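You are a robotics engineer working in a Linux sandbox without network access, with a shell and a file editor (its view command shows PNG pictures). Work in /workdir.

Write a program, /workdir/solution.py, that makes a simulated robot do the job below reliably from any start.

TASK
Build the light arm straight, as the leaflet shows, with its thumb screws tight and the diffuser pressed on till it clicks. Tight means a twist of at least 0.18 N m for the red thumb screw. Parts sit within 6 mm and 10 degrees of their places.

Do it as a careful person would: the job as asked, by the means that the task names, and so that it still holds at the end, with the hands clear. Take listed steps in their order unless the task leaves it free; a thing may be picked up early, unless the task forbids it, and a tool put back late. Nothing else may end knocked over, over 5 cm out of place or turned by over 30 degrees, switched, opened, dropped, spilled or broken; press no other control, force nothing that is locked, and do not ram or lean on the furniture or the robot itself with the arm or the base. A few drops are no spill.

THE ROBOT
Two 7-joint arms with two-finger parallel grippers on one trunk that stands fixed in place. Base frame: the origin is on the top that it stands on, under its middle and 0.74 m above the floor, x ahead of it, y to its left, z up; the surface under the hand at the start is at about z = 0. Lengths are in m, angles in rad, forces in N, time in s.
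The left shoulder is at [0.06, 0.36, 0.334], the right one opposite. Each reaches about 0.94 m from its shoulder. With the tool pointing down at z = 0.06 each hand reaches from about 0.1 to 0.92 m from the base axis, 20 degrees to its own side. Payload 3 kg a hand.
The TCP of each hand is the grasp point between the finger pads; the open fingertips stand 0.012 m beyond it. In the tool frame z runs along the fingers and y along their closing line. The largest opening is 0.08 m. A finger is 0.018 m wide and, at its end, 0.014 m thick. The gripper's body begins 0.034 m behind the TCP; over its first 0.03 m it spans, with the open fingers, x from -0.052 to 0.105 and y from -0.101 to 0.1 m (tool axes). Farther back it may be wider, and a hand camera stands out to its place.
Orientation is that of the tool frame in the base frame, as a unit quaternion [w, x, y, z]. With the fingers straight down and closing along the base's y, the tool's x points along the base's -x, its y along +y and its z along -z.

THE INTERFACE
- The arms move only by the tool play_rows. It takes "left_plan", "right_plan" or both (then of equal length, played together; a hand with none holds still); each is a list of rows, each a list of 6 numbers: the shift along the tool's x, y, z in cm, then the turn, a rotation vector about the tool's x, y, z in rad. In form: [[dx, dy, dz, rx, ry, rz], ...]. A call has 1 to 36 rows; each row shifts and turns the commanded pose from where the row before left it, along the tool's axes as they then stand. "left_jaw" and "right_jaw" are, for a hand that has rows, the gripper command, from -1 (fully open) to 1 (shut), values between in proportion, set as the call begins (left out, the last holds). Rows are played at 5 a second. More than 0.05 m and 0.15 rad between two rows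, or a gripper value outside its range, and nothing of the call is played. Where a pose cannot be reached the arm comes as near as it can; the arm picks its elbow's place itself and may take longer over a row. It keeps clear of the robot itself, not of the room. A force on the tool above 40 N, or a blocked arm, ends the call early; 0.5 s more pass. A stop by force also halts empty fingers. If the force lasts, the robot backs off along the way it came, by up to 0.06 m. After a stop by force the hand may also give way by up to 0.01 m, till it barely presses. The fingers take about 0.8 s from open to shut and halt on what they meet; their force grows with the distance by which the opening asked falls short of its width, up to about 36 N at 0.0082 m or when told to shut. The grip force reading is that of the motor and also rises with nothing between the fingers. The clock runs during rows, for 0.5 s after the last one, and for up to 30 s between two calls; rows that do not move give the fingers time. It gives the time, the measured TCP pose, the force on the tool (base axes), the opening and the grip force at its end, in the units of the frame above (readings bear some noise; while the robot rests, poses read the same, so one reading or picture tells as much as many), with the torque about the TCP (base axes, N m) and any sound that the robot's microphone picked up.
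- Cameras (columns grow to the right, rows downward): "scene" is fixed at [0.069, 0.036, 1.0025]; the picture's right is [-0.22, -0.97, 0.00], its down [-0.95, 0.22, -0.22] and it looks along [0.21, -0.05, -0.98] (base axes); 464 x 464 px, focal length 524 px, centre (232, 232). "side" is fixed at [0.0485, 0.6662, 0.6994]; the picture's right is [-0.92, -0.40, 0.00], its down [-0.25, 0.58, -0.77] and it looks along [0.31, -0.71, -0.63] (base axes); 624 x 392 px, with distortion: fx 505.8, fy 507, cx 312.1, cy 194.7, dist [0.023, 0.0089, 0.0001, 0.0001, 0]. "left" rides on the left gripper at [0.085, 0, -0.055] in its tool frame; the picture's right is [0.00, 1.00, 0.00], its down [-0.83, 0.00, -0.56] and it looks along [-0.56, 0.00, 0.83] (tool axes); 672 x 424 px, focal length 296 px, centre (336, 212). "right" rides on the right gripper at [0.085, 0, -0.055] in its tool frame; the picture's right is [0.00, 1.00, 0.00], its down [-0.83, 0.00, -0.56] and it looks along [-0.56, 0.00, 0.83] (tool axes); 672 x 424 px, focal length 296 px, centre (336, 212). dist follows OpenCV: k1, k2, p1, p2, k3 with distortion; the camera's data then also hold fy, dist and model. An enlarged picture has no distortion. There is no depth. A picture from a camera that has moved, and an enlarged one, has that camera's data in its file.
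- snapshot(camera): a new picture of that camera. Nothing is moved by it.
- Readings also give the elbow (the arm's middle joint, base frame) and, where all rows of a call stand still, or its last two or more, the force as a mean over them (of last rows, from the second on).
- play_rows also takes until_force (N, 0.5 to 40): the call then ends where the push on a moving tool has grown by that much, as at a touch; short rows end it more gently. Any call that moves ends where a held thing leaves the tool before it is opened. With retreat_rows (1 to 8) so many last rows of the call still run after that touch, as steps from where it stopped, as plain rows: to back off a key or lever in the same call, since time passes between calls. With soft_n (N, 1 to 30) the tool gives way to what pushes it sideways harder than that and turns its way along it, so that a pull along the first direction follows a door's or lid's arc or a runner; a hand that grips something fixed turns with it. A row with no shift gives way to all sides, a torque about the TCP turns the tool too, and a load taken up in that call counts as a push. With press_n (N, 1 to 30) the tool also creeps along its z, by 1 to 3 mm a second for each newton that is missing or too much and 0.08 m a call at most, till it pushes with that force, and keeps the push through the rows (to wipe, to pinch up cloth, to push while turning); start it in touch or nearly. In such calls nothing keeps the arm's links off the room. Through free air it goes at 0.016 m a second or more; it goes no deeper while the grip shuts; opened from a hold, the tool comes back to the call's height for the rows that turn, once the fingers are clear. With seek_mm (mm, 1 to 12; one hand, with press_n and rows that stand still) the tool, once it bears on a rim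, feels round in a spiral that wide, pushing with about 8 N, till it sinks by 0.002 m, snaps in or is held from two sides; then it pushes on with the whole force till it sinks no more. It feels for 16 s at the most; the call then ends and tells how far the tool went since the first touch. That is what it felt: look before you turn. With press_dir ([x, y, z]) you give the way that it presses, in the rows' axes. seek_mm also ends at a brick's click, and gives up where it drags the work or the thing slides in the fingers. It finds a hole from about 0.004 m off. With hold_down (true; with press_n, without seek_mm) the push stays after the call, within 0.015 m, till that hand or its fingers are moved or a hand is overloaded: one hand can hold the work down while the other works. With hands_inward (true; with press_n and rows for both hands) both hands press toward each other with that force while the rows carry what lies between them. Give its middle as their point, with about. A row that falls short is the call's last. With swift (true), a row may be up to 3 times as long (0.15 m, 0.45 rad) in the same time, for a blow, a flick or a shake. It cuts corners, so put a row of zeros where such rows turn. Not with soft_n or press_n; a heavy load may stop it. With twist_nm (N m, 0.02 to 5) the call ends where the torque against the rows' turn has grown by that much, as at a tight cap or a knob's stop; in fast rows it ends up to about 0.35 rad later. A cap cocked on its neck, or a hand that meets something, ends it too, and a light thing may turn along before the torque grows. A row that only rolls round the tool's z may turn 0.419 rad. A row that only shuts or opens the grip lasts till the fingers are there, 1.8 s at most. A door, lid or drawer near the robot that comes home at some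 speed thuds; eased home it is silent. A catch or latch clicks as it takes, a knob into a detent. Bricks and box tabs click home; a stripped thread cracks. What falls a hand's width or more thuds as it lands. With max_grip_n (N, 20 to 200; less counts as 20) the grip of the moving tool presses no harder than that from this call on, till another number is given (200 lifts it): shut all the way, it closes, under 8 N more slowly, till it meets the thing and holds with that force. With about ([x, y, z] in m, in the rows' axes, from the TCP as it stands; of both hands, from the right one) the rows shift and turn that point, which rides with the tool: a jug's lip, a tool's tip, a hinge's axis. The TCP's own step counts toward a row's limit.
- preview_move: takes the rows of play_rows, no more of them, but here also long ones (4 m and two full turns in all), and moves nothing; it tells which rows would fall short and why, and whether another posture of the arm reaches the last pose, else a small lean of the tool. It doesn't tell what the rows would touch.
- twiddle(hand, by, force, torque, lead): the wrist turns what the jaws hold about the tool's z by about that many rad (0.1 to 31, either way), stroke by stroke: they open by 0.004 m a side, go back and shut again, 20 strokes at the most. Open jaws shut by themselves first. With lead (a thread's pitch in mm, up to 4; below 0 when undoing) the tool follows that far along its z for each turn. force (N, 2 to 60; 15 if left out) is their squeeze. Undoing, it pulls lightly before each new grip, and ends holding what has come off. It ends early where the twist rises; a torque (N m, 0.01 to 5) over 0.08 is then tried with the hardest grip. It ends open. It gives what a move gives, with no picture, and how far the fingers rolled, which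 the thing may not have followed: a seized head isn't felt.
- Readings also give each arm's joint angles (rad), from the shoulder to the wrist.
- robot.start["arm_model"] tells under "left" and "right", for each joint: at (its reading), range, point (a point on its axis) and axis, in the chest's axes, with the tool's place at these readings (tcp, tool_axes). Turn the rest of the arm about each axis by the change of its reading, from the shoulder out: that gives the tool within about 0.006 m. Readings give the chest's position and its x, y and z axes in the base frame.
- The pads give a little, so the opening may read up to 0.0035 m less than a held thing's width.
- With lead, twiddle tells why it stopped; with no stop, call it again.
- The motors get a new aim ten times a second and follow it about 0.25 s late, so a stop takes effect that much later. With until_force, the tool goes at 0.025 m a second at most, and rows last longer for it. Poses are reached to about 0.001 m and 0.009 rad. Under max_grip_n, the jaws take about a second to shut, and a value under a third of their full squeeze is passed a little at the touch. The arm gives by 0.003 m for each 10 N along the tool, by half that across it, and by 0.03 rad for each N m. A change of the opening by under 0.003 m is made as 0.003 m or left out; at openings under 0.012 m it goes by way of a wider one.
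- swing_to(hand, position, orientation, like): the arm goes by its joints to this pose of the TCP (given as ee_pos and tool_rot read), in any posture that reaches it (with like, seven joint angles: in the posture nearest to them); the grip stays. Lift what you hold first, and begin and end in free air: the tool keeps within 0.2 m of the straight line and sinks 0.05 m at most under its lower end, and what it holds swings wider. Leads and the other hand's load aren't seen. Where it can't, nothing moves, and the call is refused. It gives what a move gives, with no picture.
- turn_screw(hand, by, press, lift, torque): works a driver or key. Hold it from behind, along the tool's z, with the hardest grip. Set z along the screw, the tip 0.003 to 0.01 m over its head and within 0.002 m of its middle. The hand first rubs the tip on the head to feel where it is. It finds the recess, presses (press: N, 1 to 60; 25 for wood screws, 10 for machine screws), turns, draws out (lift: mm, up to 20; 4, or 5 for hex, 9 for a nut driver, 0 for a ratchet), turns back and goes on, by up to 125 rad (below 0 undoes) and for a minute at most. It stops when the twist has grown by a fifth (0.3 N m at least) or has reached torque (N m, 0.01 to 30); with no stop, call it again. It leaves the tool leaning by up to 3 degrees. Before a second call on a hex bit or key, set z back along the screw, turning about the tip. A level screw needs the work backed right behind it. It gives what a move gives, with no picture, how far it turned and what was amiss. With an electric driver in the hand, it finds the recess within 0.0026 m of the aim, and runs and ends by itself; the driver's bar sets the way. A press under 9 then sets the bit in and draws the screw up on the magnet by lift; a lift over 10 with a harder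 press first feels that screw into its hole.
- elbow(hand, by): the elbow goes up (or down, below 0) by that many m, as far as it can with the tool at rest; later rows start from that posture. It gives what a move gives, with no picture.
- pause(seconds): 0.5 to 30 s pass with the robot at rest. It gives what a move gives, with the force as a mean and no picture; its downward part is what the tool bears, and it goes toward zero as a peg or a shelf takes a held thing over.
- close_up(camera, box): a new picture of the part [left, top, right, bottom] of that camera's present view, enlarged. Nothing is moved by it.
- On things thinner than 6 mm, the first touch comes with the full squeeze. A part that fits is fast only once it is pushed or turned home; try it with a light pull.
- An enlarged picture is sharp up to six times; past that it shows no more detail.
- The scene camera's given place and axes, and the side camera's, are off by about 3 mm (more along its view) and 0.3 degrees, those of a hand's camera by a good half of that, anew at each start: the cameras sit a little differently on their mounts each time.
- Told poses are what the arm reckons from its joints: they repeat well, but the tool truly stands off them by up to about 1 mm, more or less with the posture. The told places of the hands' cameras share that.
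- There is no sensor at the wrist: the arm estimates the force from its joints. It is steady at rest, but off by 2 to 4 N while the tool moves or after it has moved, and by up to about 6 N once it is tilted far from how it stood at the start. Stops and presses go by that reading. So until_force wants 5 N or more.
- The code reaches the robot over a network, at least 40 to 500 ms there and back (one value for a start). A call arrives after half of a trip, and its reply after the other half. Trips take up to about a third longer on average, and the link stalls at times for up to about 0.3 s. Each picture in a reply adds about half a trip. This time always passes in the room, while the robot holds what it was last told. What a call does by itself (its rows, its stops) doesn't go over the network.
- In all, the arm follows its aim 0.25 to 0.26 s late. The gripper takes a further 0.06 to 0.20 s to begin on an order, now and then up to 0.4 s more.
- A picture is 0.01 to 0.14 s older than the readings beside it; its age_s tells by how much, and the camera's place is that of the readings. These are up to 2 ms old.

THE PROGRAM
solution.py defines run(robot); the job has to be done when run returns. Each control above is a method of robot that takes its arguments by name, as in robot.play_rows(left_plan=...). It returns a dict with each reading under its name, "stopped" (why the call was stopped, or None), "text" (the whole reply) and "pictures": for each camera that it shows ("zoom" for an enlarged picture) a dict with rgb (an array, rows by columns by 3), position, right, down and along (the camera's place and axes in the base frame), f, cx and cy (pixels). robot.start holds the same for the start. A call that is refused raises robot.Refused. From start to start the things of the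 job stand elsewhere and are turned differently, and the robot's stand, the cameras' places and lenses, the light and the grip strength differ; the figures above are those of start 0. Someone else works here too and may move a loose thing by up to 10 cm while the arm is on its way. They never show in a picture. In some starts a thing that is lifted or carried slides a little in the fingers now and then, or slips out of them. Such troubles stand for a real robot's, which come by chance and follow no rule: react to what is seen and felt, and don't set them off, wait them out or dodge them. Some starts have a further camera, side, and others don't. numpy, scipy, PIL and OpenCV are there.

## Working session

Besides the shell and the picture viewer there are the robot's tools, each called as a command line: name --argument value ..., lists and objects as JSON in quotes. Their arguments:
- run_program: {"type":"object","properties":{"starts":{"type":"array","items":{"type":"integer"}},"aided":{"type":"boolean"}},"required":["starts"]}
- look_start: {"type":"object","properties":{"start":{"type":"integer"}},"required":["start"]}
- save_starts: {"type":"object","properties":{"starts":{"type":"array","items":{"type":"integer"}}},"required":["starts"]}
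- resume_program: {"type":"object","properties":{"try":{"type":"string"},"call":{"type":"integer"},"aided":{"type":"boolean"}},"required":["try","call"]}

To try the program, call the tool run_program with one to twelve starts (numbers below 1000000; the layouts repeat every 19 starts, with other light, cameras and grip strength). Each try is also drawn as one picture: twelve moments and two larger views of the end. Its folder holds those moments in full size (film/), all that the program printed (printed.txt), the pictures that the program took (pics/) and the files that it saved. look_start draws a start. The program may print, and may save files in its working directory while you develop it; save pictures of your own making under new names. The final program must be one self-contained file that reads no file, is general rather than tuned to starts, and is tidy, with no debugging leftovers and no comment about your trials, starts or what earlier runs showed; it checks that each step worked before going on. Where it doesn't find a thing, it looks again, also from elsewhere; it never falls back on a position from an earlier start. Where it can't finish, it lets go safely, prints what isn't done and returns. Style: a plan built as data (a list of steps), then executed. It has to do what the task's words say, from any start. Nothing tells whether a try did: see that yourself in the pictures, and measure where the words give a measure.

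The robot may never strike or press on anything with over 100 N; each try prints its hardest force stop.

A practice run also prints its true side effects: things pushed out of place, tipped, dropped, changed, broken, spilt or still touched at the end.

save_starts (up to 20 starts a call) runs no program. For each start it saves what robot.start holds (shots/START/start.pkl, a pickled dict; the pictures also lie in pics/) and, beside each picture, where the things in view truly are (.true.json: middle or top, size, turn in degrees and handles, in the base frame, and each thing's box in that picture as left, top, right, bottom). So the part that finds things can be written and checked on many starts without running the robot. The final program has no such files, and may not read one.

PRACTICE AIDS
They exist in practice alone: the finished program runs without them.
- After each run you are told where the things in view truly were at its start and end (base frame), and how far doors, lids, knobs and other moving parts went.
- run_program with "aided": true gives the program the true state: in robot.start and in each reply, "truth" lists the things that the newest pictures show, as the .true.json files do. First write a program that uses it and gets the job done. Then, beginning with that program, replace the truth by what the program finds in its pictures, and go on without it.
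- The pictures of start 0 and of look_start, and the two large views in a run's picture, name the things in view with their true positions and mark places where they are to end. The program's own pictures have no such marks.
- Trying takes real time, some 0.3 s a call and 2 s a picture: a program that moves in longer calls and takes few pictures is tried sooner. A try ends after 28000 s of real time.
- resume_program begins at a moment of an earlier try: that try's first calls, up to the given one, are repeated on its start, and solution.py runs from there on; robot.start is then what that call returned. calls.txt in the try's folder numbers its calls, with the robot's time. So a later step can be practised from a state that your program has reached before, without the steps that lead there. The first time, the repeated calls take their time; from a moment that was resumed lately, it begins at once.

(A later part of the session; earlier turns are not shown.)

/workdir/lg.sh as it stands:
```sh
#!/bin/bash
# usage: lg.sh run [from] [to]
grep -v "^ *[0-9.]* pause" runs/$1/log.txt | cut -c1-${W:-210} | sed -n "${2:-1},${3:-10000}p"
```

run_program --starts '[27,34,29,31,35,22]'

```text
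start 27: the program ran to its end; ended at 594 s after 265 calls; force stops 0; side effects: none; picture: runs/015_start27/film.png
truly, at the start (base frame, m): long blue arm middle [0.2, 0.198, 0.009], turned -85.0 degrees; short gold arm middle [0.334, -0.068, 0.017], turned 161.0 degrees; video lamp middle [0.2, -0.262, 0.014], turned 26.0 degrees; red thumb screw middle [0.432, -0.011, 0.017], turned -139.0 degrees; red thumb screw middle [0.433, -0.15, 0.036], turned -90.0 degrees; red thumb screw middle [0.382, -0.33, 0.013], turned -1.0 degrees; white diffuser middle [0.265, -0.345, 0.015], turned 6.0 degrees; light arm leaflet middle [0.615, -0.076, 0.133], turned -86.0 degrees; hand grip middle [0.365, 0.046, 0.019], turned -90.0 degrees; screw holder middle [0.433, -0.15, 0.019], turned -90.0 degrees; light arm board middle [0.345, -0.07, 0.008], turned -90.0 degrees
truly, at the end (base frame, m): long blue arm middle [0.365, -0.047, 0.017], turned -89.0 degrees; short gold arm middle [0.114, -0.026, 0.009], turned -55.0 degrees; video lamp middle [0.2, -0.262, 0.014], turned 26.0 degrees; red thumb screw middle [0.364, -0.007, 0.031], turned 62.0 degrees; red thumb screw middle [0.433, -0.15, 0.036], turned -90.0 degrees; red thumb screw middle [0.382, -0.33, 0.013], turned -1.0 degrees; white diffuser middle [0.265, -0.346, 0.015], turned 6.0 degrees; screw holder middle [0.433, -0.15, 0.019], turned -90.0 degrees; light arm leaflet middle [0.615, -0.076, 0.133], turned -86.0 degrees; green device plug middle [0.449, 0.69, 0.004], turned -90.0 degrees
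Done: find the board and the hand grip
Trying to slide the long blue arm into the grip: the short gold arm slipped out of the left hand
Done: slide the long blue arm into the grip
Done: stand the first thumb screw in its joint
Done: tighten the first thumb screw
Trying to slide the short gold arm into the blue one: the short gold arm slipped out of the left hand
Trying to slide the short gold arm into the blue one: the left arm was stopped: stopped (left hand): the held thing left the tool; the commanded pose is now the measured one
Trying to slide the short gold arm into the blue one: no hand can get at the short gold arm
Trying to slide the short gold arm into the blue one: no hand can get at the short gold arm
Trying to slide the short gold arm into the blue one: no hand can get at the short gold arm
Trying to slide the short gold arm into the blue one: no hand can get at the short gold arm
Trying to slide the short gold arm into the blue one: no hand can get at the short gold arm
Trying to slide the short gold arm into the blue one: no hand can get at the short gold arm
Not done: slide the short gold arm into the blue one
Not done: stand the second thumb screw in its joint
Not done: tighten the second thumb screw
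Not done: slide the lamp into the gold arm
Not done: stand the third thumb screw in its joint
Not done: tighten the third thumb screw
Not done: set the diffuser on the lamp
Not done: press the diffuser on till it clicks

start 34: the program ran to its end; ended at 286 s after 198 calls; force stops 0; side effects: none; picture: runs/015_start34/film.png
truly, at the start (base frame, m): long blue arm middle [0.245, -0.031, 0.017], turned -150.0 degrees; short gold arm middle [0.354, 0.034, 0.017], turned 152.0 degrees; video lamp middle [0.356, -0.057, 0.018], turned 0.0 degrees; red thumb screw middle [0.433, 0.044, 0.036], turned -90.0 degrees; red thumb screw middle [0.408, 0.1, 0.021], turned -124.0 degrees; red thumb screw middle [0.419, -0.189, 0.013], turned -5.0 degrees; white diffuser middle [0.262, 0.102, 0.016], turned 27.0 degrees; light arm leaflet middle [0.59, 0.029, 0.133], turned -89.0 degrees; screw holder middle [0.433, 0.0, 0.019], turned -90.0 degrees; hand grip middle [0.365, 0.196, 0.019], turned -90.0 degrees; light arm board middle [0.345, 0.08, 0.008], turned -90.0 degrees
truly, at the end (base frame, m): long blue arm middle [0.365, 0.103, 0.017], turned -90.0 degrees; short gold arm middle [0.18, 0.179, 0.009], turned 90.0 degrees; video lamp middle [0.356, -0.057, 0.018], turned 0.0 degrees; red thumb screw middle [0.433, 0.044, 0.036], turned -90.0 degrees; red thumb screw middle [0.34, 0.004, 0.021], turned 94.0 degrees; red thumb screw middle [0.419, -0.189, 0.013], turned -5.0 degrees; white diffuser middle [0.262, 0.102, 0.016], turned 27.0 degrees; light arm board middle [0.345, 0.08, 0.008], turned -90.0 degrees; screw holder middle [0.433, 0.0, 0.019], turned -90.0 degrees; hand grip middle [0.365, 0.196, 0.019], turned -90.0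 degrees; light arm leaflet middle [0.59, 0.029, 0.133], turned -89.0 degrees
Done: find the board and the hand grip
Done: slide the long blue arm into the grip
Trying to stand the first thumb screw in its joint: the red thumb screw sits badly in the right hand
Trying to stand the first thumb screw in its joint: the red thumb screw sits badly in the right hand
Trying to stand the first thumb screw in its joint: the red thumb screw sits badly in the right hand
Trying to stand the first thumb screw in its joint: the red thumb screw sits badly in the right hand
Trying to stand the first thumb screw in its joint: the red thumb screw sits badly in the right hand
Trying to stand the first thumb screw in its joint: the red thumb screw sits badly in the right hand
Trying to stand the first thumb screw in its joint: the red thumb screw sits badly in the right hand
Trying to stand the first thumb screw in its joint: the red thumb screw sits badly in the right hand
Trying to take the hands clear: something lies where the red thumb screw should go
Trying to take the hands clear: something lies where the red thumb screw should go
Trying to take the hands clear: the red thumb screw slipped out of the right hand
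Not done: stand the first thumb screw in its joint
Not done: tighten the first thumb screw
Not done: slide the short gold arm into the blue one
Not done: stand the second thumb screw in its joint
Not done: tighten the second thumb screw
Not done: slide the lamp into the gold arm
Not done: stand the third thumb screw in its joint
Not done: tighten the third thumb screw
Not done: set the diffuser on the lamp
Not done: press the diffuser on till it clicks

start 29: the program ran to its end; ended at 1300 s after 597 calls; force stops 0; side effects: none; picture: runs/015_start29/film.png
truly, at the start (base frame, m): long blue arm middle [0.135, 0.186, 0.009], turned 113.0 degrees; short gold arm middle [0.3, 0.049, 0.017], turned 165.0 degrees; video lamp middle [0.215, -0.233, 0.015], turned 57.0 degrees; red thumb screw middle [0.496, 0.031, 0.023], turned 0.0 degrees; red thumb screw middle [0.364, 0.001, 0.031], turned -95.0 degrees; red thumb screw middle [0.226, -0.117, 0.014], turned -125.0 degrees; white diffuser middle [0.38, -0.21, 0.016], turned 175.0 degrees; light arm leaflet middle [0.611, -0.014, 0.133], turned -95.0 degrees; hand grip middle [0.365, 0.146, 0.019], turned -90.0 degrees
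truly, at the end (base frame, m): long blue arm middle [0.364, 0.053, 0.017], turned -90.0 degrees; short gold arm middle [0.364, -0.013, 0.017], turned -90.0 degrees; video lamp middle [0.364, -0.067, 0.018], turned -90.0 degrees; red thumb screw middle [0.364, -0.039, 0.031], turned -119.0 degrees; red thumb screw middle [0.365, 0.093, 0.031], turned -146.0 degrees; red thumb screw middle [0.364, 0.013, 0.031], turned -113.0 degrees; white diffuser middle [0.364, -0.079, 0.03], turned 179.0 degrees; hand grip middle [0.365, 0.145, 0.019], turned -90.0 degrees
Done: find the board and the hand grip
Trying to slide the long blue arm into the grip: the right hand did not get hold of the red thumb screw
Trying to slide the long blue arm into the grip: the right arm finds no way there
Done: slide the long blue arm into the grip
Done: stand the first thumb screw in its joint
Done: tighten the first thumb screw
Trying to slide the short gold arm into the blue one: the short gold arm does not sit right in its joint
Done: slide the short gold arm into the blue one
Done: stand the second thumb screw in its joint
Done: tighten the second thumb screw
Trying to slide the lamp into the gold arm: the left arm finds no way there
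Trying to slide the lamp into the gold arm: the left arm finds no way there
Done: slide the lamp into the gold arm
Done: stand the third thumb screw in its joint
Done: tighten the third thumb screw
Done: set the diffuser on the lamp
Done: press the diffuser on till it clicks

start 31: the program ran to its end; ended at 1238 s after 527 calls; force stops 0; side effects: none; picture: runs/015_start31/film.png
truly, at the start (base frame, m): long blue arm middle [0.401, 0.09, 0.017], turned 129.0 degrees; short gold arm middle [0.267, 0.001, 0.017], turned -22.0 degrees; video lamp middle [0.269, -0.296, 0.017], turned -89.0 degrees; red thumb screw middle [0.456, -0.026, 0.009], turned 10.0 degrees; red thumb screw middle [0.445, -0.066, 0.023], turned -22.0 degrees; red thumb screw middle [0.338, -0.323, 0.023], turned -91.0 degrees; white diffuser middle [0.135, -0.217, 0.008], turned -115.0 degrees; light arm leaflet middle [0.565, -0.063, 0.133], turned -90.0 degrees; screw holder middle [0.383, -0.1, 0.019], turned -90.0 degrees; hand grip middle [0.315, 0.096, 0.019], turned -90.0 degrees; light arm board middle [0.295, -0.02, 0.008], turned -90.0 degrees
truly, at the end (base frame, m): long blue arm middle [0.314, 0.003, 0.017], turned -90.0 degrees; short gold arm middle [0.315, -0.062, 0.017], turned -90.0 degrees; video lamp middle [0.315, -0.116, 0.018], turned -90.0 degrees; red thumb screw middle [0.315, 0.043, 0.031], turned 9.0 degrees; red thumb screw middle [0.314, -0.036, 0.031], turned -144.0 degrees; red thumb screw middle [0.314, -0.088, 0.031], turned -91.0 degrees; white diffuser middle [0.315, -0.128, 0.03], turned 157.0 degrees; screw holder middle [0.383, -0.1, 0.019], turned -90.0 degrees; light arm leaflet middle [0.565, -0.063, 0.133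], turned -90.0 degrees; hand grip middle [0.315, 0.096, 0.019], turned -90.0 degrees
Done: find the board and the hand grip
Done: slide the long blue arm into the grip
Done: stand the first thumb screw in its joint
Done: tighten the first thumb screw
Done: slide the short gold arm into the blue one
Trying to stand the second thumb screw in its joint: the left hand can't come to the right one
Done: stand the second thumb screw in its joint
Done: tighten the second thumb screw
Done: slide the lamp into the gold arm
Done: stand the third thumb screw in its joint
Done: tighten the third thumb screw
Done: set the diffuser on the lamp
Done: press the diffuser on till it clicks

start 35: the program ran to its end; ended at 1739 s after 927 calls; force stops 0; side effects: none; picture: runs/015_start35/film.png
truly, at the start (base frame, m): long blue arm middle [0.212, 0.147, 0.017], turned -81.0 degrees; short gold arm middle [0.236, 0.035, 0.017], turned 26.0 degrees; video lamp middle [0.234, -0.079, 0.018], turned 47.0 degrees; red thumb screw middle [0.352, 0.137, 0.021], turned 91.0 degrees; red thumb screw middle [0.432, 0.068, 0.013], turned 33.0 degrees; red thumb screw middle [0.141, -0.238, 0.012], turned -58.0 degrees; white diffuser middle [0.136, -0.066, 0.008], turned -50.0 degrees; light arm leaflet middle [0.557, 0.12, 0.133], turned -88.0 degrees; screw holder middle [0.383, 0.0, 0.019], turned -90.0 degrees; hand grip middle [0.315, 0.196, 0.019], turned -90.0 degrees
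truly, at the end (base frame, m): long blue arm middle [0.315, 0.102, 0.017], turned -89.0 degrees; short gold arm middle [0.315, 0.036, 0.017], turned -90.0 degrees; video lamp middle [0.314, -0.017, 0.018], turned -90.0 degrees; red thumb screw middle [0.315, 0.062, 0.031], turned -87.0 degrees; red thumb screw middle [0.314, 0.143, 0.031], turned -67.0 degrees; red thumb screw middle [0.315, 0.01, 0.031], turned 65.0 degrees; white diffuser middle [0.314, -0.029, 0.03], turned -108.0 degrees; hand grip middle [0.314, 0.195, 0.019], turned -90.0 degrees; light arm leaflet middle [0.557, 0.12, 0.133], turned -88.0 degrees
Done: find the board and the hand grip
Done: slide the long blue arm into the grip
Done: stand the first thumb screw in its joint
Done: tighten the first thumb screw
Done: slide the short gold arm into the blue one
Trying to stand the second thumb screw in its joint: the short gold arm has shifted in its joint
Done: slide the short gold arm into the blue one
Trying to stand the second thumb screw in its joint: the short gold arm has shifted in its joint
Done: slide the short gold arm into the blue one
Trying to stand the second thumb screw in its joint: the short gold arm has shifted in its joint
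Trying to slide the short gold arm into the blue one: the short gold arm does not sit right in its joint
Done: slide the short gold arm into the blue one
Done: stand the second thumb screw in its joint
Done: tighten the second thumb screw
Done: slide the lamp into the gold arm
Trying to stand the third thumb screw in its joint: the right hand met something
Trying to stand the third thumb screw in its joint: the right hand met something
Done: stand the third thumb screw in its joint
Done: tighten the third thumb screw
Done: set the diffuser on the lamp
Done: press the diffuser on till it clicks

start 22: the program ran to its end; ended at 1094 s after 504 calls; force stops 0; side effects: none; picture: runs/015_start22/film.png
truly, at the start (base frame, m): long blue arm middle [0.274, 0.31, 0.017], turned -143.0 degrees; short gold arm middle [0.333, -0.005, 0.017], turned 177.0 degrees; video lamp middle [0.224, -0.115, 0.018], turned 26.0 degrees; red thumb screw middle [0.38, 0.05, 0.021], turned -174.0 degrees; red thumb screw middle [0.449, 0.119, 0.017], turned -8.0 degrees; red thumb screw middle [0.335, -0.139, 0.017], turned 97.0 degrees; white diffuser middle [0.228, 0.082, 0.016], turned -127.0 degrees; light arm leaflet middle [0.613, 0.111, 0.133], turned -88.0 degrees; screw holder middle [0.433, 0.0, 0.019], turned -90.0 degrees; hand grip middle [0.365, 0.196, 0.019], turned -90.0 degrees; light arm board middle [0.345, 0.08, 0.008], turned -90.0 degrees
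truly, at the end (base frame, m): long blue arm middle [0.365, 0.102, 0.017], turned -90.0 degrees; short gold arm middle [0.365, 0.036, 0.017], turned -90.0 degrees; video lamp middle [0.364, -0.017, 0.018], turned -90.0 degrees; red thumb screw middle [0.365, 0.01, 0.031], turned 49.0 degrees; red thumb screw middle [0.365, 0.143, 0.031], turned 65.0 degrees; red thumb screw middle [0.365, 0.062, 0.031], turned -100.0 degrees; white diffuser middle [0.365, -0.03, 0.03], turned -127.0 degrees; hand grip middle [0.365, 0.195, 0.019], turned -90.0 degrees; light arm leaflet middle [0.613, 0.111, 0.133], turned -88.0 degrees
Done: find the board and the hand grip
Done: slide the long blue arm into the grip
Done: stand the first thumb screw in its joint
Done: tighten the first thumb screw
Done: slide the short gold arm into the blue one
Done: stand the second thumb screw in its joint
Done: tighten the second thumb screw
Done: slide the lamp into the gold arm
Trying to stand the third thumb screw in its joint: the left arm finds no way there
Done: stand the third thumb screw in its joint
Done: tighten the third thumb screw
Done: set the diffuser on the lamp
Done: press the diffuser on till it clicks
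```

```bash
cd /workdir; mkdir -p tmp/src_015; cp src/*.py tmp/src_015/; grep -n "=====" runs/015_start27/log.txt | head; ./lg.sh 015_start27 20 130
```

```text
19:===== Done: find the board and the hand grip
56:===== Trying to slide the long blue arm into the grip: the short gold arm slipped out of the left hand
176:===== Done: slide the long blue arm into the grip
281:===== Done: stand the first thumb screw in its joint
310:===== Done: tighten the first thumb screw
345:===== Trying to slide the short gold arm into the blue one: the short gold arm slipped out of the left hand
350:===== Trying to slide the short gold arm into the blue one: the left arm was stopped: stopped (left hand): the held thing left the tool; the commanded pose is now the measured one
375:===== Trying to slide the short gold arm into the blue one: no hand can get at the short gold arm
400:===== Trying to slide the short gold arm into the blue one: no hand can get at the short gold arm
425:===== Trying to slide the short gold arm into the blue one: no hand can get at the short gold arm
     identify red thumb screw 0.97 [443.79   4.95  23.64] yaw -89.90 up [ 0.922 -0.219  0.319]
     identify long blue arm 0.88 [201.09 197.25  -0.  ] yaw 94.07 up [ 0.    -0.001  1.   ]
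     identify short gold arm 0.92 [334.95 -66.6   10.11] yaw -18.34 up [0.041 0.149 0.988]
     identify video lamp 0.00 [467.24 577.3    0.  ] yaw 45.00 up [0. 0. 1.]
     identify video lamp 0.00 [326.45 587.01   0.03] yaw 77.97 up [-0. -0.  1.]
     identify video lamp 0.00 [283.78 587.01   0.  ] yaw 76.87 up [-0. -0.  1.]
     identify white diffuser 0.00 None
     identify white diffuser 0.00 None
     identify white diffuser 0.00 [424.99 576.65   0.  ] yaw 0.00 up [0. 0. 1.]
  view 6 scene f 737
     identify red thumb screw 0.70 [ 376.93 -350.22   21.56] yaw 134.02 up [ 0.99  -0.104  0.092]
     identify video lamp 0.10 [ 257.78 -351.02   14.17] yaw -24.45 up [ 0.197 -0.205  0.959]
     identify video lamp 0.86 [ 212.19 -257.22    5.59] yaw 26.08 up [ 0.143 -0.086  0.986]
     identify white diffuser 0.93 [ 263.94 -343.65    7.59] yaw 0.89 up [-0.041  0.198  0.979]
SURVEYED thumb [ 432. -150.   36.]; thumb [431. -12.  16.]; blue [201. 197.   9.]; gold [334. -68.  19.]; thumb [ 379. -328.   19.]; lamp [ 199. -263.   14.]; diffuser [ 264. -345.   16.] [3.5s cpu]
INSPECT short gold arm [334.95 -66.6   10.11] yaw -18.34 up [0.041 0.149 0.988]
    30.5 swing_to left {} -> [353.6 -34.  119.4] F[-1.3, 1.4, -2.0] w 0.0800 gf 0 q[ 0.7   0.22  0.22  2.43 -0.11  0.5  -1.08] (2.0s)
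  view 7 left f 1381
     identify short gold arm 0.99 [333.6  -66.44   7.89] yaw 161.29 up [-0.001  0.     1.   ]
INSPECTED [0.9s cpu]
PICKING short gold arm aside: left tool [333.6 -66.4  22.6] z [ 0. -0. -1.] y [ 0.32  0.95 -0.  ] lean 0 open 29 cost 0.44 | grasp [ 0.   0.  14.8] z [ 0.  0. -1.] w 15.4 [0.1s cpu]
    36.3 swing_to left {} -> [333.2 -66.5 114.6] F[-2.0, 1.5, 0.1] w 0.0800 gf 0 q[ 0.8   0.26  0.19  2.38 -0.1   0.5   0.74] (2.4s)
    38.2 play_rows left {'left_plan': 1, 'left_jaw': 0.2649999999999999} -> [333.3 -66.3 114.6] F[-2.2, 1.6, 0.0] w 0.0293 gf 0  (0.8s)
  view 8 left f 940
REFIT True short gold arm share 0.89 (1) [334.27 -67.84   8.05] yaw 161.35 up [0.006 0.    1.   ] moved [ 0.74 -1.42  0.16] 0.4deg [0.1s cpu]
    40.9 play_rows left {'left_plan': 1} -> [334.  -67.8 114.9] F[-1.8, 1.6, -0.5] w 0.0293 gf 0  (0.6s)
    45.3 play_rows left {'left_plan': 4, 'until_force': 10} -> [334.  -68.1  22.7] F[-3.2, -0.1, -1.4] w 0.0293 gf 0  (2.4s)
    46.5 play_rows left {'left_plan': 1, 'left_jaw': 1.0, 'max_grip_n': 200} -> [334.  -68.1  22.9] F[-2.8, -0.1, -1.0] w 0.0154 gf 28  (1.1s)
===== Trying to slide the long blue arm into the grip: the short gold arm slipped out of the left hand
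SURVEY
    50.7 swing_to left {} -> [419.8 390.2 329.5] F[-2.2, 2.4, -0.5] w 0.0000 gf 20 q[-0.01 -0.58 -0.07  2.64 -0.04  1.09 -0.04] (1.6s)
  view 9 scene f 775
     identify red thumb screw 0.96 [ 431.87 -150.5    58.42] yaw -88.96 up [-0.003  0.003  1.   ]
     identify red thumb screw 0.97 [443.86   4.98  23.47] yaw -89.81 up [ 0.922 -0.219  0.318]
     identify long blue arm 0.88 [201.1  197.17  -0.05] yaw 94.10 up [-0.    -0.001  1.   ]
     identify short gold arm 0.92 [335.93 -67.49  10.27] yaw -19.34 up [0.074 0.181 0.981]
     identify video lamp 0.00 [467.24 577.3    0.  ] yaw 45.00 up [0. 0. 1.]
     identify video lamp 0.00 [318.02 591.33  20.11] yaw 91.08 up [-0.  0. -1.]
     identify video lamp 0.00 [293.93 587.27   0.02] yaw 80.06 up [-0. -0.  1.]
     identify white diffuser 0.00 None
     identify white diffuser 0.00 None
     identify white diffuser 0.00 [419.37 576.62   0.  ] yaw 0.00 up [0. 0. 1.]
  view 10 scene f 737
     identify red thumb screw 0.69 [ 376.17 -350.63   25.7 ] yaw 70.90 up [0.928 0.062 0.366]
     identify video lamp 0.09 [ 258.05 -351.05   14.02] yaw -23.08 up [ 0.193 -0.201  0.96 ]
     identify video lamp 0.86 [ 212.12 -257.22    5.63] yaw 26.15 up [ 0.14  -0.085  0.986]
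     identify white diffuser 0.94 [ 263.98 -343.59    7.55] yaw -1.37 up [-0.039  0.205  0.978]
SURVEYED thumb [ 432. -150.   36.]; thumb [431. -12.  16.]; blue [201. 197.   9.]; gold [335. -69.  19.]; thumb [ 379. -330.   17.]; lamp [ 199. -263.   14.]; diffuser [ 264. -345.   16.] [2.8s cpu]
INSPECT short gold arm [335.93 -67.49  10.27] yaw -19.34 up [0.074 0.181 0.981]
    59.4 swing_to left {} -> [354.3 -33.7 119.6] F[-2.6, 2.7, -1.0] w 0.0000 gf 20 q[ 0.7   0.22  0.22  2.43 -0.11  0.5  -1.08] (2.1s)
  view 11 left f 1364
     identify short gold arm 0.98 [334.1  -67.57   7.73] yaw 160.85 up [-0.001  0.     1.   ]
INSPECTED [0.9s cpu]
PICKING short gold arm aside: left tool [337.9 -68.9  22.5] z [ 0. -0. -1.] y [ 0.33  0.94 -0.  ] lean 0 open 29 cost 0.57 | grasp [-4.   0.  14.8] z [ 0.  0. -1.] w 15.4 [0.1s cpu]
    65.2 swing_to left {} -> [337.6 -68.9 115.3] F[-2.9, 2.1, 0.4] w 0.0000 gf 20 q[ 0.81  0.27  0.18  2.36 -0.1   0.52  0.74] (2.6s)
    66.8 play_rows left {'left_plan': 1, 'left_jaw': 0.2649999999999999} -> [337.6 -68.8 115.3] F[-3.0, 2.1, 0.2] w 0.0290 gf 0  (0.7s)
  view 12 left f 924
REFIT True short gold arm share 0.89 (1) [334.72 -68.78   7.99] yaw 160.86 up [ 0.007 -0.     1.   ] moved [ 0.69 -1.23  0.26] 0.5deg [0.1s cpu]
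    69.5 play_rows left {'left_plan': 1} -> [338.1 -69.5 115.2] F[-3.6, 2.5, 0.6] w 0.0290 gf 0  (0.7s)
    74.0 play_rows left {'left_plan': 4, 'until_force': 10} -> [338.8 -70.3  22.4] F[-4.0, 3.1, -1.7] w 0.0290 gf 0  (2.8s)
    75.4 play_rows left {'left_plan': 1, 'left_jaw': 1.0, 'max_grip_n': 200} -> [338.7 -70.3  22.4] F[-4.1, 3.2, -1.6] w 0.0154 gf 28  (1.4s)
    77.8 play_rows left {'left_plan': 8} -> [338.  -70.3 114.9] F[-1.8, 1.7, -1.8] w 0.0154 gf 28  (2.9s)
  view 13 left f 536
HELD True short gold arm share 0.87 (1) [333.89 -68.79 100.11] yaw 160.65 up [-0.    -0.001  1.   ] moved [-0.38  0.18  0.22] 0.6deg hold [ 4.33  0.09 14.53] axis [ 0.01  -0.005 -1.   ] [0.1s cpu]
ASIDE left tool [176.8 -86.8  14.5] z [ 0.01 -0.   -1.  ] y [-0.71 -0.71 -0.01] lean 1 open 30 cost 0.68 | grasp [-4.5  0.  14.5] z [ 0.01  0.01 -1.  ] w 15.9 [0.3s cpu]
    84.9 swing_to left {} -> [176.8 -87.6 114.8] F[-1.4, 3.0, -2.4] w 0.0154 gf 28 q[ 0.59  0.22  0.68  2.52 -0.33  0.47 -2.36] (6.7s)
  view 14 left f 531
HELD True short gold arm share 0.85 (1) [180.25 -89.05  99.71] yaw -45.08 up [-0.005  0.001  1.   ] moved [ 0.33  1.66 -0.38] 0.1deg hold [ 3.39 -1.29 14.92] axis [ 0.01  -0.007 -1.   ] [0.1s cpu]
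    87.8 play_rows left {'left_plan': 1} -> [175.8 -88.7 114.7] F[-1.1, 2.7, -2.0] w 0.0154 gf 28  (1.2s)
    93.9 play_rows left {'left_plan': 26, 'until_force': 8} -> [177.7 -89.3  16.4] F[-1.1, 2.4, -1.3] w 0.0154 gf 28  (7.2s)
         >> stopped in row 26 (left hand): the force on the tool changed by as much as was asked; the commanded pose now lies on the row's line, as far along as the tool got
         stopped: stopped in row 26 (left hand): the force on the tool changed by as much as was asked; the commanded pose now lies on the row's line, as far along as the tool got
    95.1 play_rows left {'left_plan': 1, 'left_jaw': 0.25249999999999995} -> [177.7 -89.3  16.3] F[-1.2, 2.3, -1.4] w 0.0304 gf 0  (1.3s)
    97.7 play_rows left {'left_plan': 9} -> [176.4 -89.8 115.8] F[-1.6, 2.7, -1.8] w 0.0304 gf 0  (1.5s)
INSPECT long blue arm [201.1  197.17  -0.05] yaw 94.10 up [-0.    -0.001  1.   ]
   101.8 swing_to left {} -> [419.4 390.2 330.1] F[-1.4, 1.7, -0.3] w 0.0304 gf 0 q[-0.07 -0.59 -0.01  2.64 -0.01  1.08 -0.08] (2.4s)
   105.2 swing_to right {} -> [240.8 196.9 119.6] F[0.9, -0.1, 0.7] w 0.0800 gf 0 q[ 0.91  0.45  0.35  2.09 -0.26  0.64 -1.71] (2.3s)
  view 15 right f 1093
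     identify long blue arm 0.98 [202.48 197.7   -0.53] yaw -85.49 up [-0.  0.  1.]
INSPECTED [0.9s cpu]
PICKING long blue arm goal: right tool [200.8 219.6  14.2] z [ 0.  0. -1.] y [-1.   -0.08 -0.  ] lean 0 open 29 cost 0.89 | grasp [-22.    0.   14.8] z [ 0.  0. -1.] w 15.4 [0.4s cpu]
   111.0 swing_to right {} -> [200.6 219.8 114.9] F[0.4, -0.9, 0.5] w 0.0800 gf 0 q[ 1.09  0.47  0.25  2.04 -0.18  0.65 -0.19] (2.4s)
   112.6 play_rows right {'right_plan': 1, 'right_jaw': 0.2649999999999999} -> [200.7 219.8 114.8] F[0.5, -1.1, 0.5] w 0.0298 gf 0  (0.7s)
  view 16 right f 651
REFIT True long blue arm share 0.89 (1) [200.97 196.72  -0.72] yaw -85.51 up [ 0.004 -0.007  1.   ] moved [-1.45 -0.93 -0.2 ] 0.5deg [0.1s cpu]
   115.2 play_rows right {'right_plan': 1} -> [200.4 219.  114.5] F[0.5, -0.4, -0.3] w 0.0298 gf 0  (0.7s)
   120.1 play_rows right {'right_plan': 5, 'until_force': 10} -> [199.1 218.8  14.2] F[0.7, -0.6, 0.8] w 0.0298 gf 0  (3.1s)
   121.5 play_rows right {'right_plan': 1, 'right_jaw': 1.0, 'max_grip_n': 200} -> [199.2 218.6  14. ] F[0.8, -0.7, 0.9] w 0.0155 gf 28  (1.3s)
   124.0 play_rows right {'right_plan': 9} -> [199.7 219.  114.6] F[0.2, -1.2, -0.6] w 0.0155 gf 28  (3.1s)
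  view 17 right f 354
HELD True long blue arm share 0.89 (1) [202.13 196.99 100.14] yaw -85.92 up [ 0.003 -0.005  1.   ] moved [ 0.3  -0.2   0.24] 0.5deg hold [22.19 -0.3  14.51] axis [ 0.004  0.003 -1.   ] [0.1s cpu]
FETCHED right tool [364.4 -49.7  22.4] z [-0. -0. -1.] y [-1. -0.  0.] lean 0 open 30 cost 0.56 | grasp [-22.2  -0.4  14.4] z [ 0. -0. -1.] w 16.0 [0.6s cpu]
   128.4 swing_to right {} -> [364.5 -48.6 114.9] F[0.3, -0.5, -0.5] w 0.0155 gf 28 q[ 0.6   0.11  0.19  2.61 -0.05  0.43 -0.74] (3.3s)
  view 18 right f 353
HELD True long blue arm share 0.91 (1) [365.01 -70.49 100.6 ] yaw -90.12 up [-0.004  0.002  1.   ] moved [0.07 0.42 0.15] 0.2deg hold [21.75 -0.39 14.36] axis [ 0.007  0.005 -1.   ] [0.1s cpu]
   132.0 play_rows right {'right_plan': 1} -> [364.7 -50.1 114.8] F[0.1, 0.6, 0.3] w 0.0155 gf 28  (2.0s)
   137.6 play_rows right {'right_plan': 24, 'until_force': 8} -> [364.3 -50.3  22.1] F[-0.3, -0.4, 1.4] w 0.0155 gf 28  (6.5s)
   138.8 play_rows right {'right_plan': 1, 'right_jaw': 0.25} -> [364.2 -50.2  20.8] F[-0.4, -0.3, 0.3] w 0.0305 gf 0  (1.3s)
   141.1 play_rows right {'right_plan': 8} -> [364.5 -51.1 115. ] F[0.4, 0.5, -0.3] w 0.0305 gf 0  (1.5s)
   143.4 swing_to right {} -> [ 419.9 -380.3  330.4] F[1.2, 0.3, -0.5] w 0.0305 gf 0 q[-0.03 -0.58 -0.02  2.64 -0.01  1.09 -0.04] (1.4s)
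   146.6 swing_to left {} -> [364.7 -71.6 115.2] F[-2.0, 1.1, -0.7] w 0.0304 gf 0 q[ 0.73  0.31  0.21  2.3  -0.12  0.54 -0.53] (2.0s)
   148.5 play_rows left {'left_plan': 1, 'left_jaw': 0.2649999999999999} -> [364.7 -71.6 115.2] F[-2.1, 1.0, -0.8] w 0.0304 gf 0  (0.9s)
  view 19 left f 722
REFIT True long blue arm share 0.95 (1) [363.66 -70.67   7.57] yaw -90.01 up [-0.003  0.001  1.   ] moved [-1.13  1.43 -0.26] 0.1deg [0.1s cpu]
  view 20 left f 296
REFIT True hand grip share 0.87 (1) [364.33  -6.18   7.92] yaw -90.11 up [0.001 0.    1.   ] moved [-0.55  0.79 -0.26] 0.0deg [0.1s cpu]
   152.8 play_rows left {'left_plan': 1} -> [363.9 -71.  115.1] F[-2.7, 1.1, -0.8] w 0.0304 gf 0  (0.7s)
   157.0 play_rows left {'left_plan': 4, 'until_force': 10} -> [363.6 -70.9  28.1] F[-2.2, -0.2, -0.6] w 0.0304 gf 0  (2.5s)
   158.2 play_rows left {'left_plan': 2} -> [363.5 -71.   29.1] F[-3.1, -0.6, -1.7] w 0.0304 gf 0  (0.8s)
   159.3 play_rows left {'left_plan': 2} -> [363.6 -71.1  28.4] F[-2.5, -0.3, -2.0] w 0.0304 gf 0  (0.7s)
   160.7 play_rows left {'left_plan': 2} -> [364.4 -70.6  28.3] F[-3.0, 0.8, -1.6] w 0.0304 gf 0  (0.8s)
```

View /workdir/runs/015_start27/film.png

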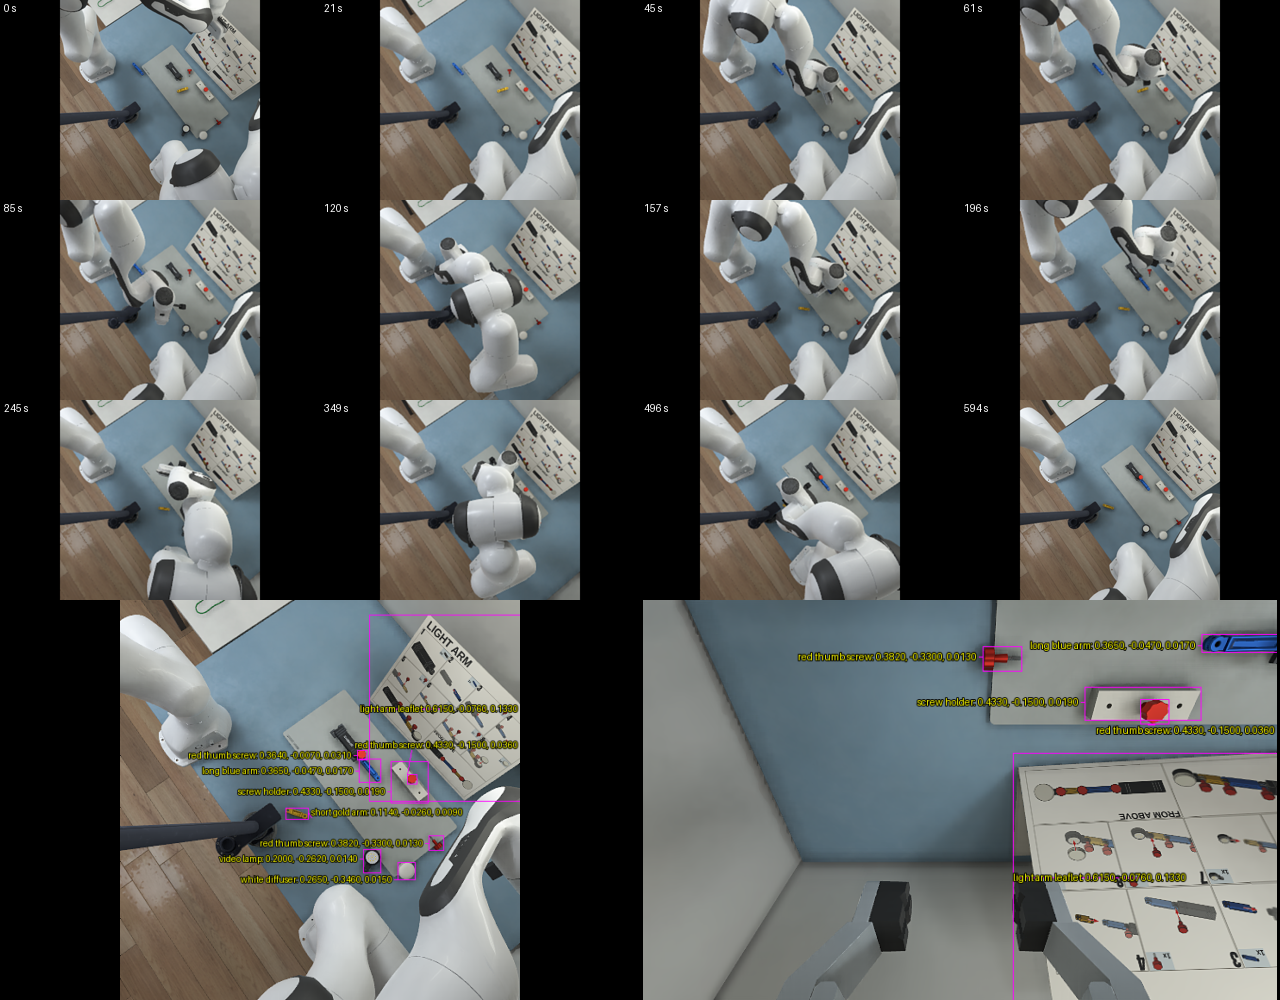

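```bash
cd /workdir; ./lg.sh 015_start27 310 378 | grep -v identify; grep -n "" runs/015_start27/calls.txt | sed -n '24,32p;125,150p' | cut -c1-200
```

```text
  view 48 scene f 737
SURVEYED thumb [ 432. -150.   36.]; gold [114. -26.  10.]; thumb [ 379. -330.   18.]; lamp [ 199. -263.   14.]; diffuser [ 264. -346.   15.] [2.1s cpu]
INSPECT short gold arm [114.23 -24.55   1.58] yaw 124.66 up [ 0.057 -0.125  0.99 ]
   495.5 swing_to right {} -> [153.1 -26.  120. ] F[0.8, 0.1, 0.2] w 0.0385 gf 0 q[ 2.25 -0.2  -1.07  2.88 -0.45  0.4  -1.53] (3.1s)
  view 49 right f 1244
INSPECTED [0.9s cpu]
PICKING short gold arm goal: None [0.8s cpu]
===== Trying to slide the short gold arm into the blue one: no hand can get at the short gold arm
SURVEY
   503.2 swing_to right {} -> [ 419.7 -379.8  329.8] F[0.6, 1.3, -0.6] w 0.0385 gf 0 q[ 0.02 -0.59 -0.07  2.64 -0.04  1.08 -0.02] (3.7s)
  view 50 scene f 775
  view 51 scene f 737
SURVEYED thumb [ 432. -150.   36.]; gold [114. -26.  11.]; thumb [ 380. -330.   14.]; lamp [ 199. -263.   14.]; diffuser [ 264. -345.   16.] [2.3s cpu]
INSPECT short gold arm [114.19 -24.77   2.72] yaw -55.60 up [-0.068  0.127  0.99 ]
   513.6 swing_to right {} -> [153.3 -26.1 120.3] F[1.8, 0.3, 0.6] w 0.0385 gf 0 q[ 2.24 -0.2  -1.06  2.88 -0.45  0.4  -1.53] (3.4s)
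  view 52 right f 1122
INSPECTED [0.9s cpu]
PICKING short gold arm goal: None [0.8s cpu]
===== Trying to slide the short gold arm into the blue one: no hand can get at the short gold arm
SURVEY
   521.3 swing_to right {} -> [ 419.4 -380.3  330.2] F[0.3, 0.9, -0.6] w 0.0385 gf 0 q[ 0.02 -0.59 -0.07  2.64 -0.04  1.08 -0.02] (3.4s)
  view 53 scene f 775
  view 54 scene f 737
SURVEYED thumb [ 432. -150.   36.]; gold [114. -26.  11.]; thumb [ 380. -330.   14.]; lamp [ 199. -262.   14.]; diffuser [ 264. -345.   16.] [2.3s cpu]
INSPECT short gold arm [114.11 -24.64   2.73] yaw -55.48 up [-0.083  0.127  0.988]
   531.7 swing_to right {} -> [153.6 -26.5 119.8] F[1.2, 1.7, -0.8] w 0.0385 gf 0 q[ 2.25 -0.2  -1.07  2.88 -0.47  0.4  -1.51] (2.9s)
  view 55 right f 1113
INSPECTED [0.9s cpu]
PICKING short gold arm goal: None [0.8s cpu]
===== Trying to slide the short gold arm into the blue one: no hand can get at the short gold arm
SURVEY
   539.4 swing_to right {} -> [ 419.9 -379.8  329.9] F[0.6, 1.0, -0.3] w 0.0385 gf 0 q[ 0.02 -0.58 -0.07  2.64 -0.05  1.09 -0.02] (3.2s)
  view 56 scene f 775
24:24 30.5 s swing_to
25:25 31.7 s pause
26:26 32.0 s close_up
27:27 36.3 s swing_to
28:28 36.6 s preview_move
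29:29 38.2 s play_rows
30:30 39.4 s pause
31:31 39.7 s close_up
32:32 40.9 s play_rows
125:125 196.4 s pause
126:126 196.7 s close_up
127:127 205.8 s swing_to
128:128 206.0 s preview_move
129:129 207.2 s play_rows
130:130 208.5 s pause
131:131 208.8 s close_up
132:132 209.9 s play_rows
133:133 214.3 s play_rows
134:134 215.7 s play_rows
135:135 218.1 s play_rows
136:136 219.3 s pause
137:137 219.6 s close_up
138:138 223.7 s swing_to
139:139 224.9 s pause
140:140 225.2 s close_up
141:141 226.7 s play_rows
142:142 228.4 s swing_to
143:143 230.3 s swing_to
144:144 230.6 s preview_move
145:145 231.8 s pause
146:146 232.1 s close_up
147:147 234.6 s play_rows
148:148 235.9 s pause
149:149 236.2 s close_up
150:150 237.9 s play_rows
```

```bash
cd /workdir; sed -n '322,352p' runs/015_start27/log.txt | grep -v "identify\|pause" | cut -c1-260; sed -n '32,38p' runs/015_start27/calls.txt; ls runs/015_start27 | head -30; grep -i -n "slip\|slid" runs/015_start*/printed.txt | grep -v "slide the" | head
```

```text
  view 44 scene f 737
SURVEYED thumb [ 432. -150.   36.]; gold [181. -92.  11.]; thumb [ 379. -330.   18.]; lamp [ 199. -263.   14.]; diffuser [ 264. -346.   15.] [2.2s cpu]
INSPECT short gold arm [180.93 -90.44   1.9 ] yaw -44.41 up [-0.07   0.115  0.991]
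   460.3 swing_to left {} -> [214.3 -71.6 119.6] F[0.3, 2.1, -1.6] w 0.0228 gf 0 q[ 0.83  0.16  0.38  2.54 -0.13  0.46 -1.3 ] (2.0s)
  view 45 left f 1346
INSPECTED [0.8s cpu]
PICKING short gold arm goal: left tool [178.7 -88.9  19.7] z [ 0.12 -0.12 -0.98] y [-0.7  -0.71 -0.  ] lean 10 open 29 cost 0.87 | grasp [-2.   0.  20.1] z [ 0.17  0.   -0.98] w 15.4 [1.5s cpu]
   465.8 swing_to left {} -> [287.5 -94.1 137.2] F[-2.4, 3.7, -1.9] w 0.0228 gf 0 q[ 0.61  0.21  0.46  2.46 -0.54  0.36 -1.8 ] (2.0s)
   467.1 swing_to left {} -> [178.3 -89.3 115.5] F[-1.3, 2.5, -0.1] w 0.0228 gf 0 q[ 0.66  0.19  0.58  2.58 -0.66  0.3  -2.08] (0.7s)
   468.5 play_rows left {'left_plan': 1, 'left_jaw': 0.2649999999999999} -> [178.4 -89.2 115.3] F[-2.0, 3.1, 0.1] w 0.0298 gf 0  (0.6s)
  view 46 left f 1011
REFIT True short gold arm share 0.81 (6) [181.3  -90.37  -0.46] yaw -44.46 up [0.01  0.025 1.   ] moved [ 0.8  -0.11 -0.27] 1.3deg [0.2s cpu]
   471.4 play_rows left {'left_plan': 1} -> [177.7 -91.1 115. ] F[-2.3, 3.1, -0.3] w 0.0298 gf 0  (0.7s)
   476.0 play_rows left {'left_plan': 4, 'until_force': 10} -> [179.4 -89.6  19.5] F[-3.2, 0.7, -1.1] w 0.0298 gf 0  (2.6s)
   477.3 play_rows left {'left_plan': 1, 'left_jaw': 1.0, 'max_grip_n': 200} -> [179.3 -89.6  19.6] F[-2.8, 0.8, -1.4] w 0.0152 gf 28  (1.0s)
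   479.6 play_rows left {'left_plan': 8} -> [177.5 -90.6 115. ] F[-2.7, 1.2, -0.5] w 0.0110 gf 0  (2.4s)
===== Trying to slide the short gold arm into the blue one: the short gold arm slipped out of the left hand
SURVEY
   481.7 swing_to left {} -> [177.7 -90.7 115.1] F[-2.7, 1.5, -0.9] w 0.0000 gf 22 q[ 0.69  0.2   0.56  2.57 -0.7   0.32 -2.03] (0.5s)
         >> stopped (left hand): the held thing left the tool; the commanded pose is now the measured one
         stopped: stopped (left hand): the held thing left the tool; the commanded pose is now the measured one
===== Trying to slide the short gold arm into the blue one: the left arm was stopped: stopped (left hand): the held thing left the tool; the commanded pose is now the measured one
SURVEY
   485.3 swing_to left {} -> [419.4 390.3 329.9] F[-3.3, 1.2, -2.4] w 0.0000 gf 22 q[-0.07 -0.58 -0.02  2.64 -0.01  1.08 -0.07] (2.1s)
32 40.9 s play_rows
33 45.3 s play_rows
34 46.5 s play_rows
35 48.0 s play_rows
36 50.7 s swing_to
37 52.0 s pause
38 52.2 s close_up
calls.txt
f005.pkl
f006.pkl
f007.pkl
f008.pkl
f009.pkl
f010.pkl
f011.pkl
f012.pkl
f013.pkl
f014.pkl
f015.pkl
f016.pkl
f017.pkl
f018.pkl
f019.pkl
f020.pkl
f021.pkl
f022.pkl
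f023.pkl
f024.pkl
f025.pkl
f026.pkl
f027.pkl
f028.pkl
f029.pkl
f030.pkl
f031.pkl
f032.pkl
f033.pkl
runs/015_start34/printed.txt:13:Trying to take the hands clear: the red thumb screw slipped out of the right hand
```

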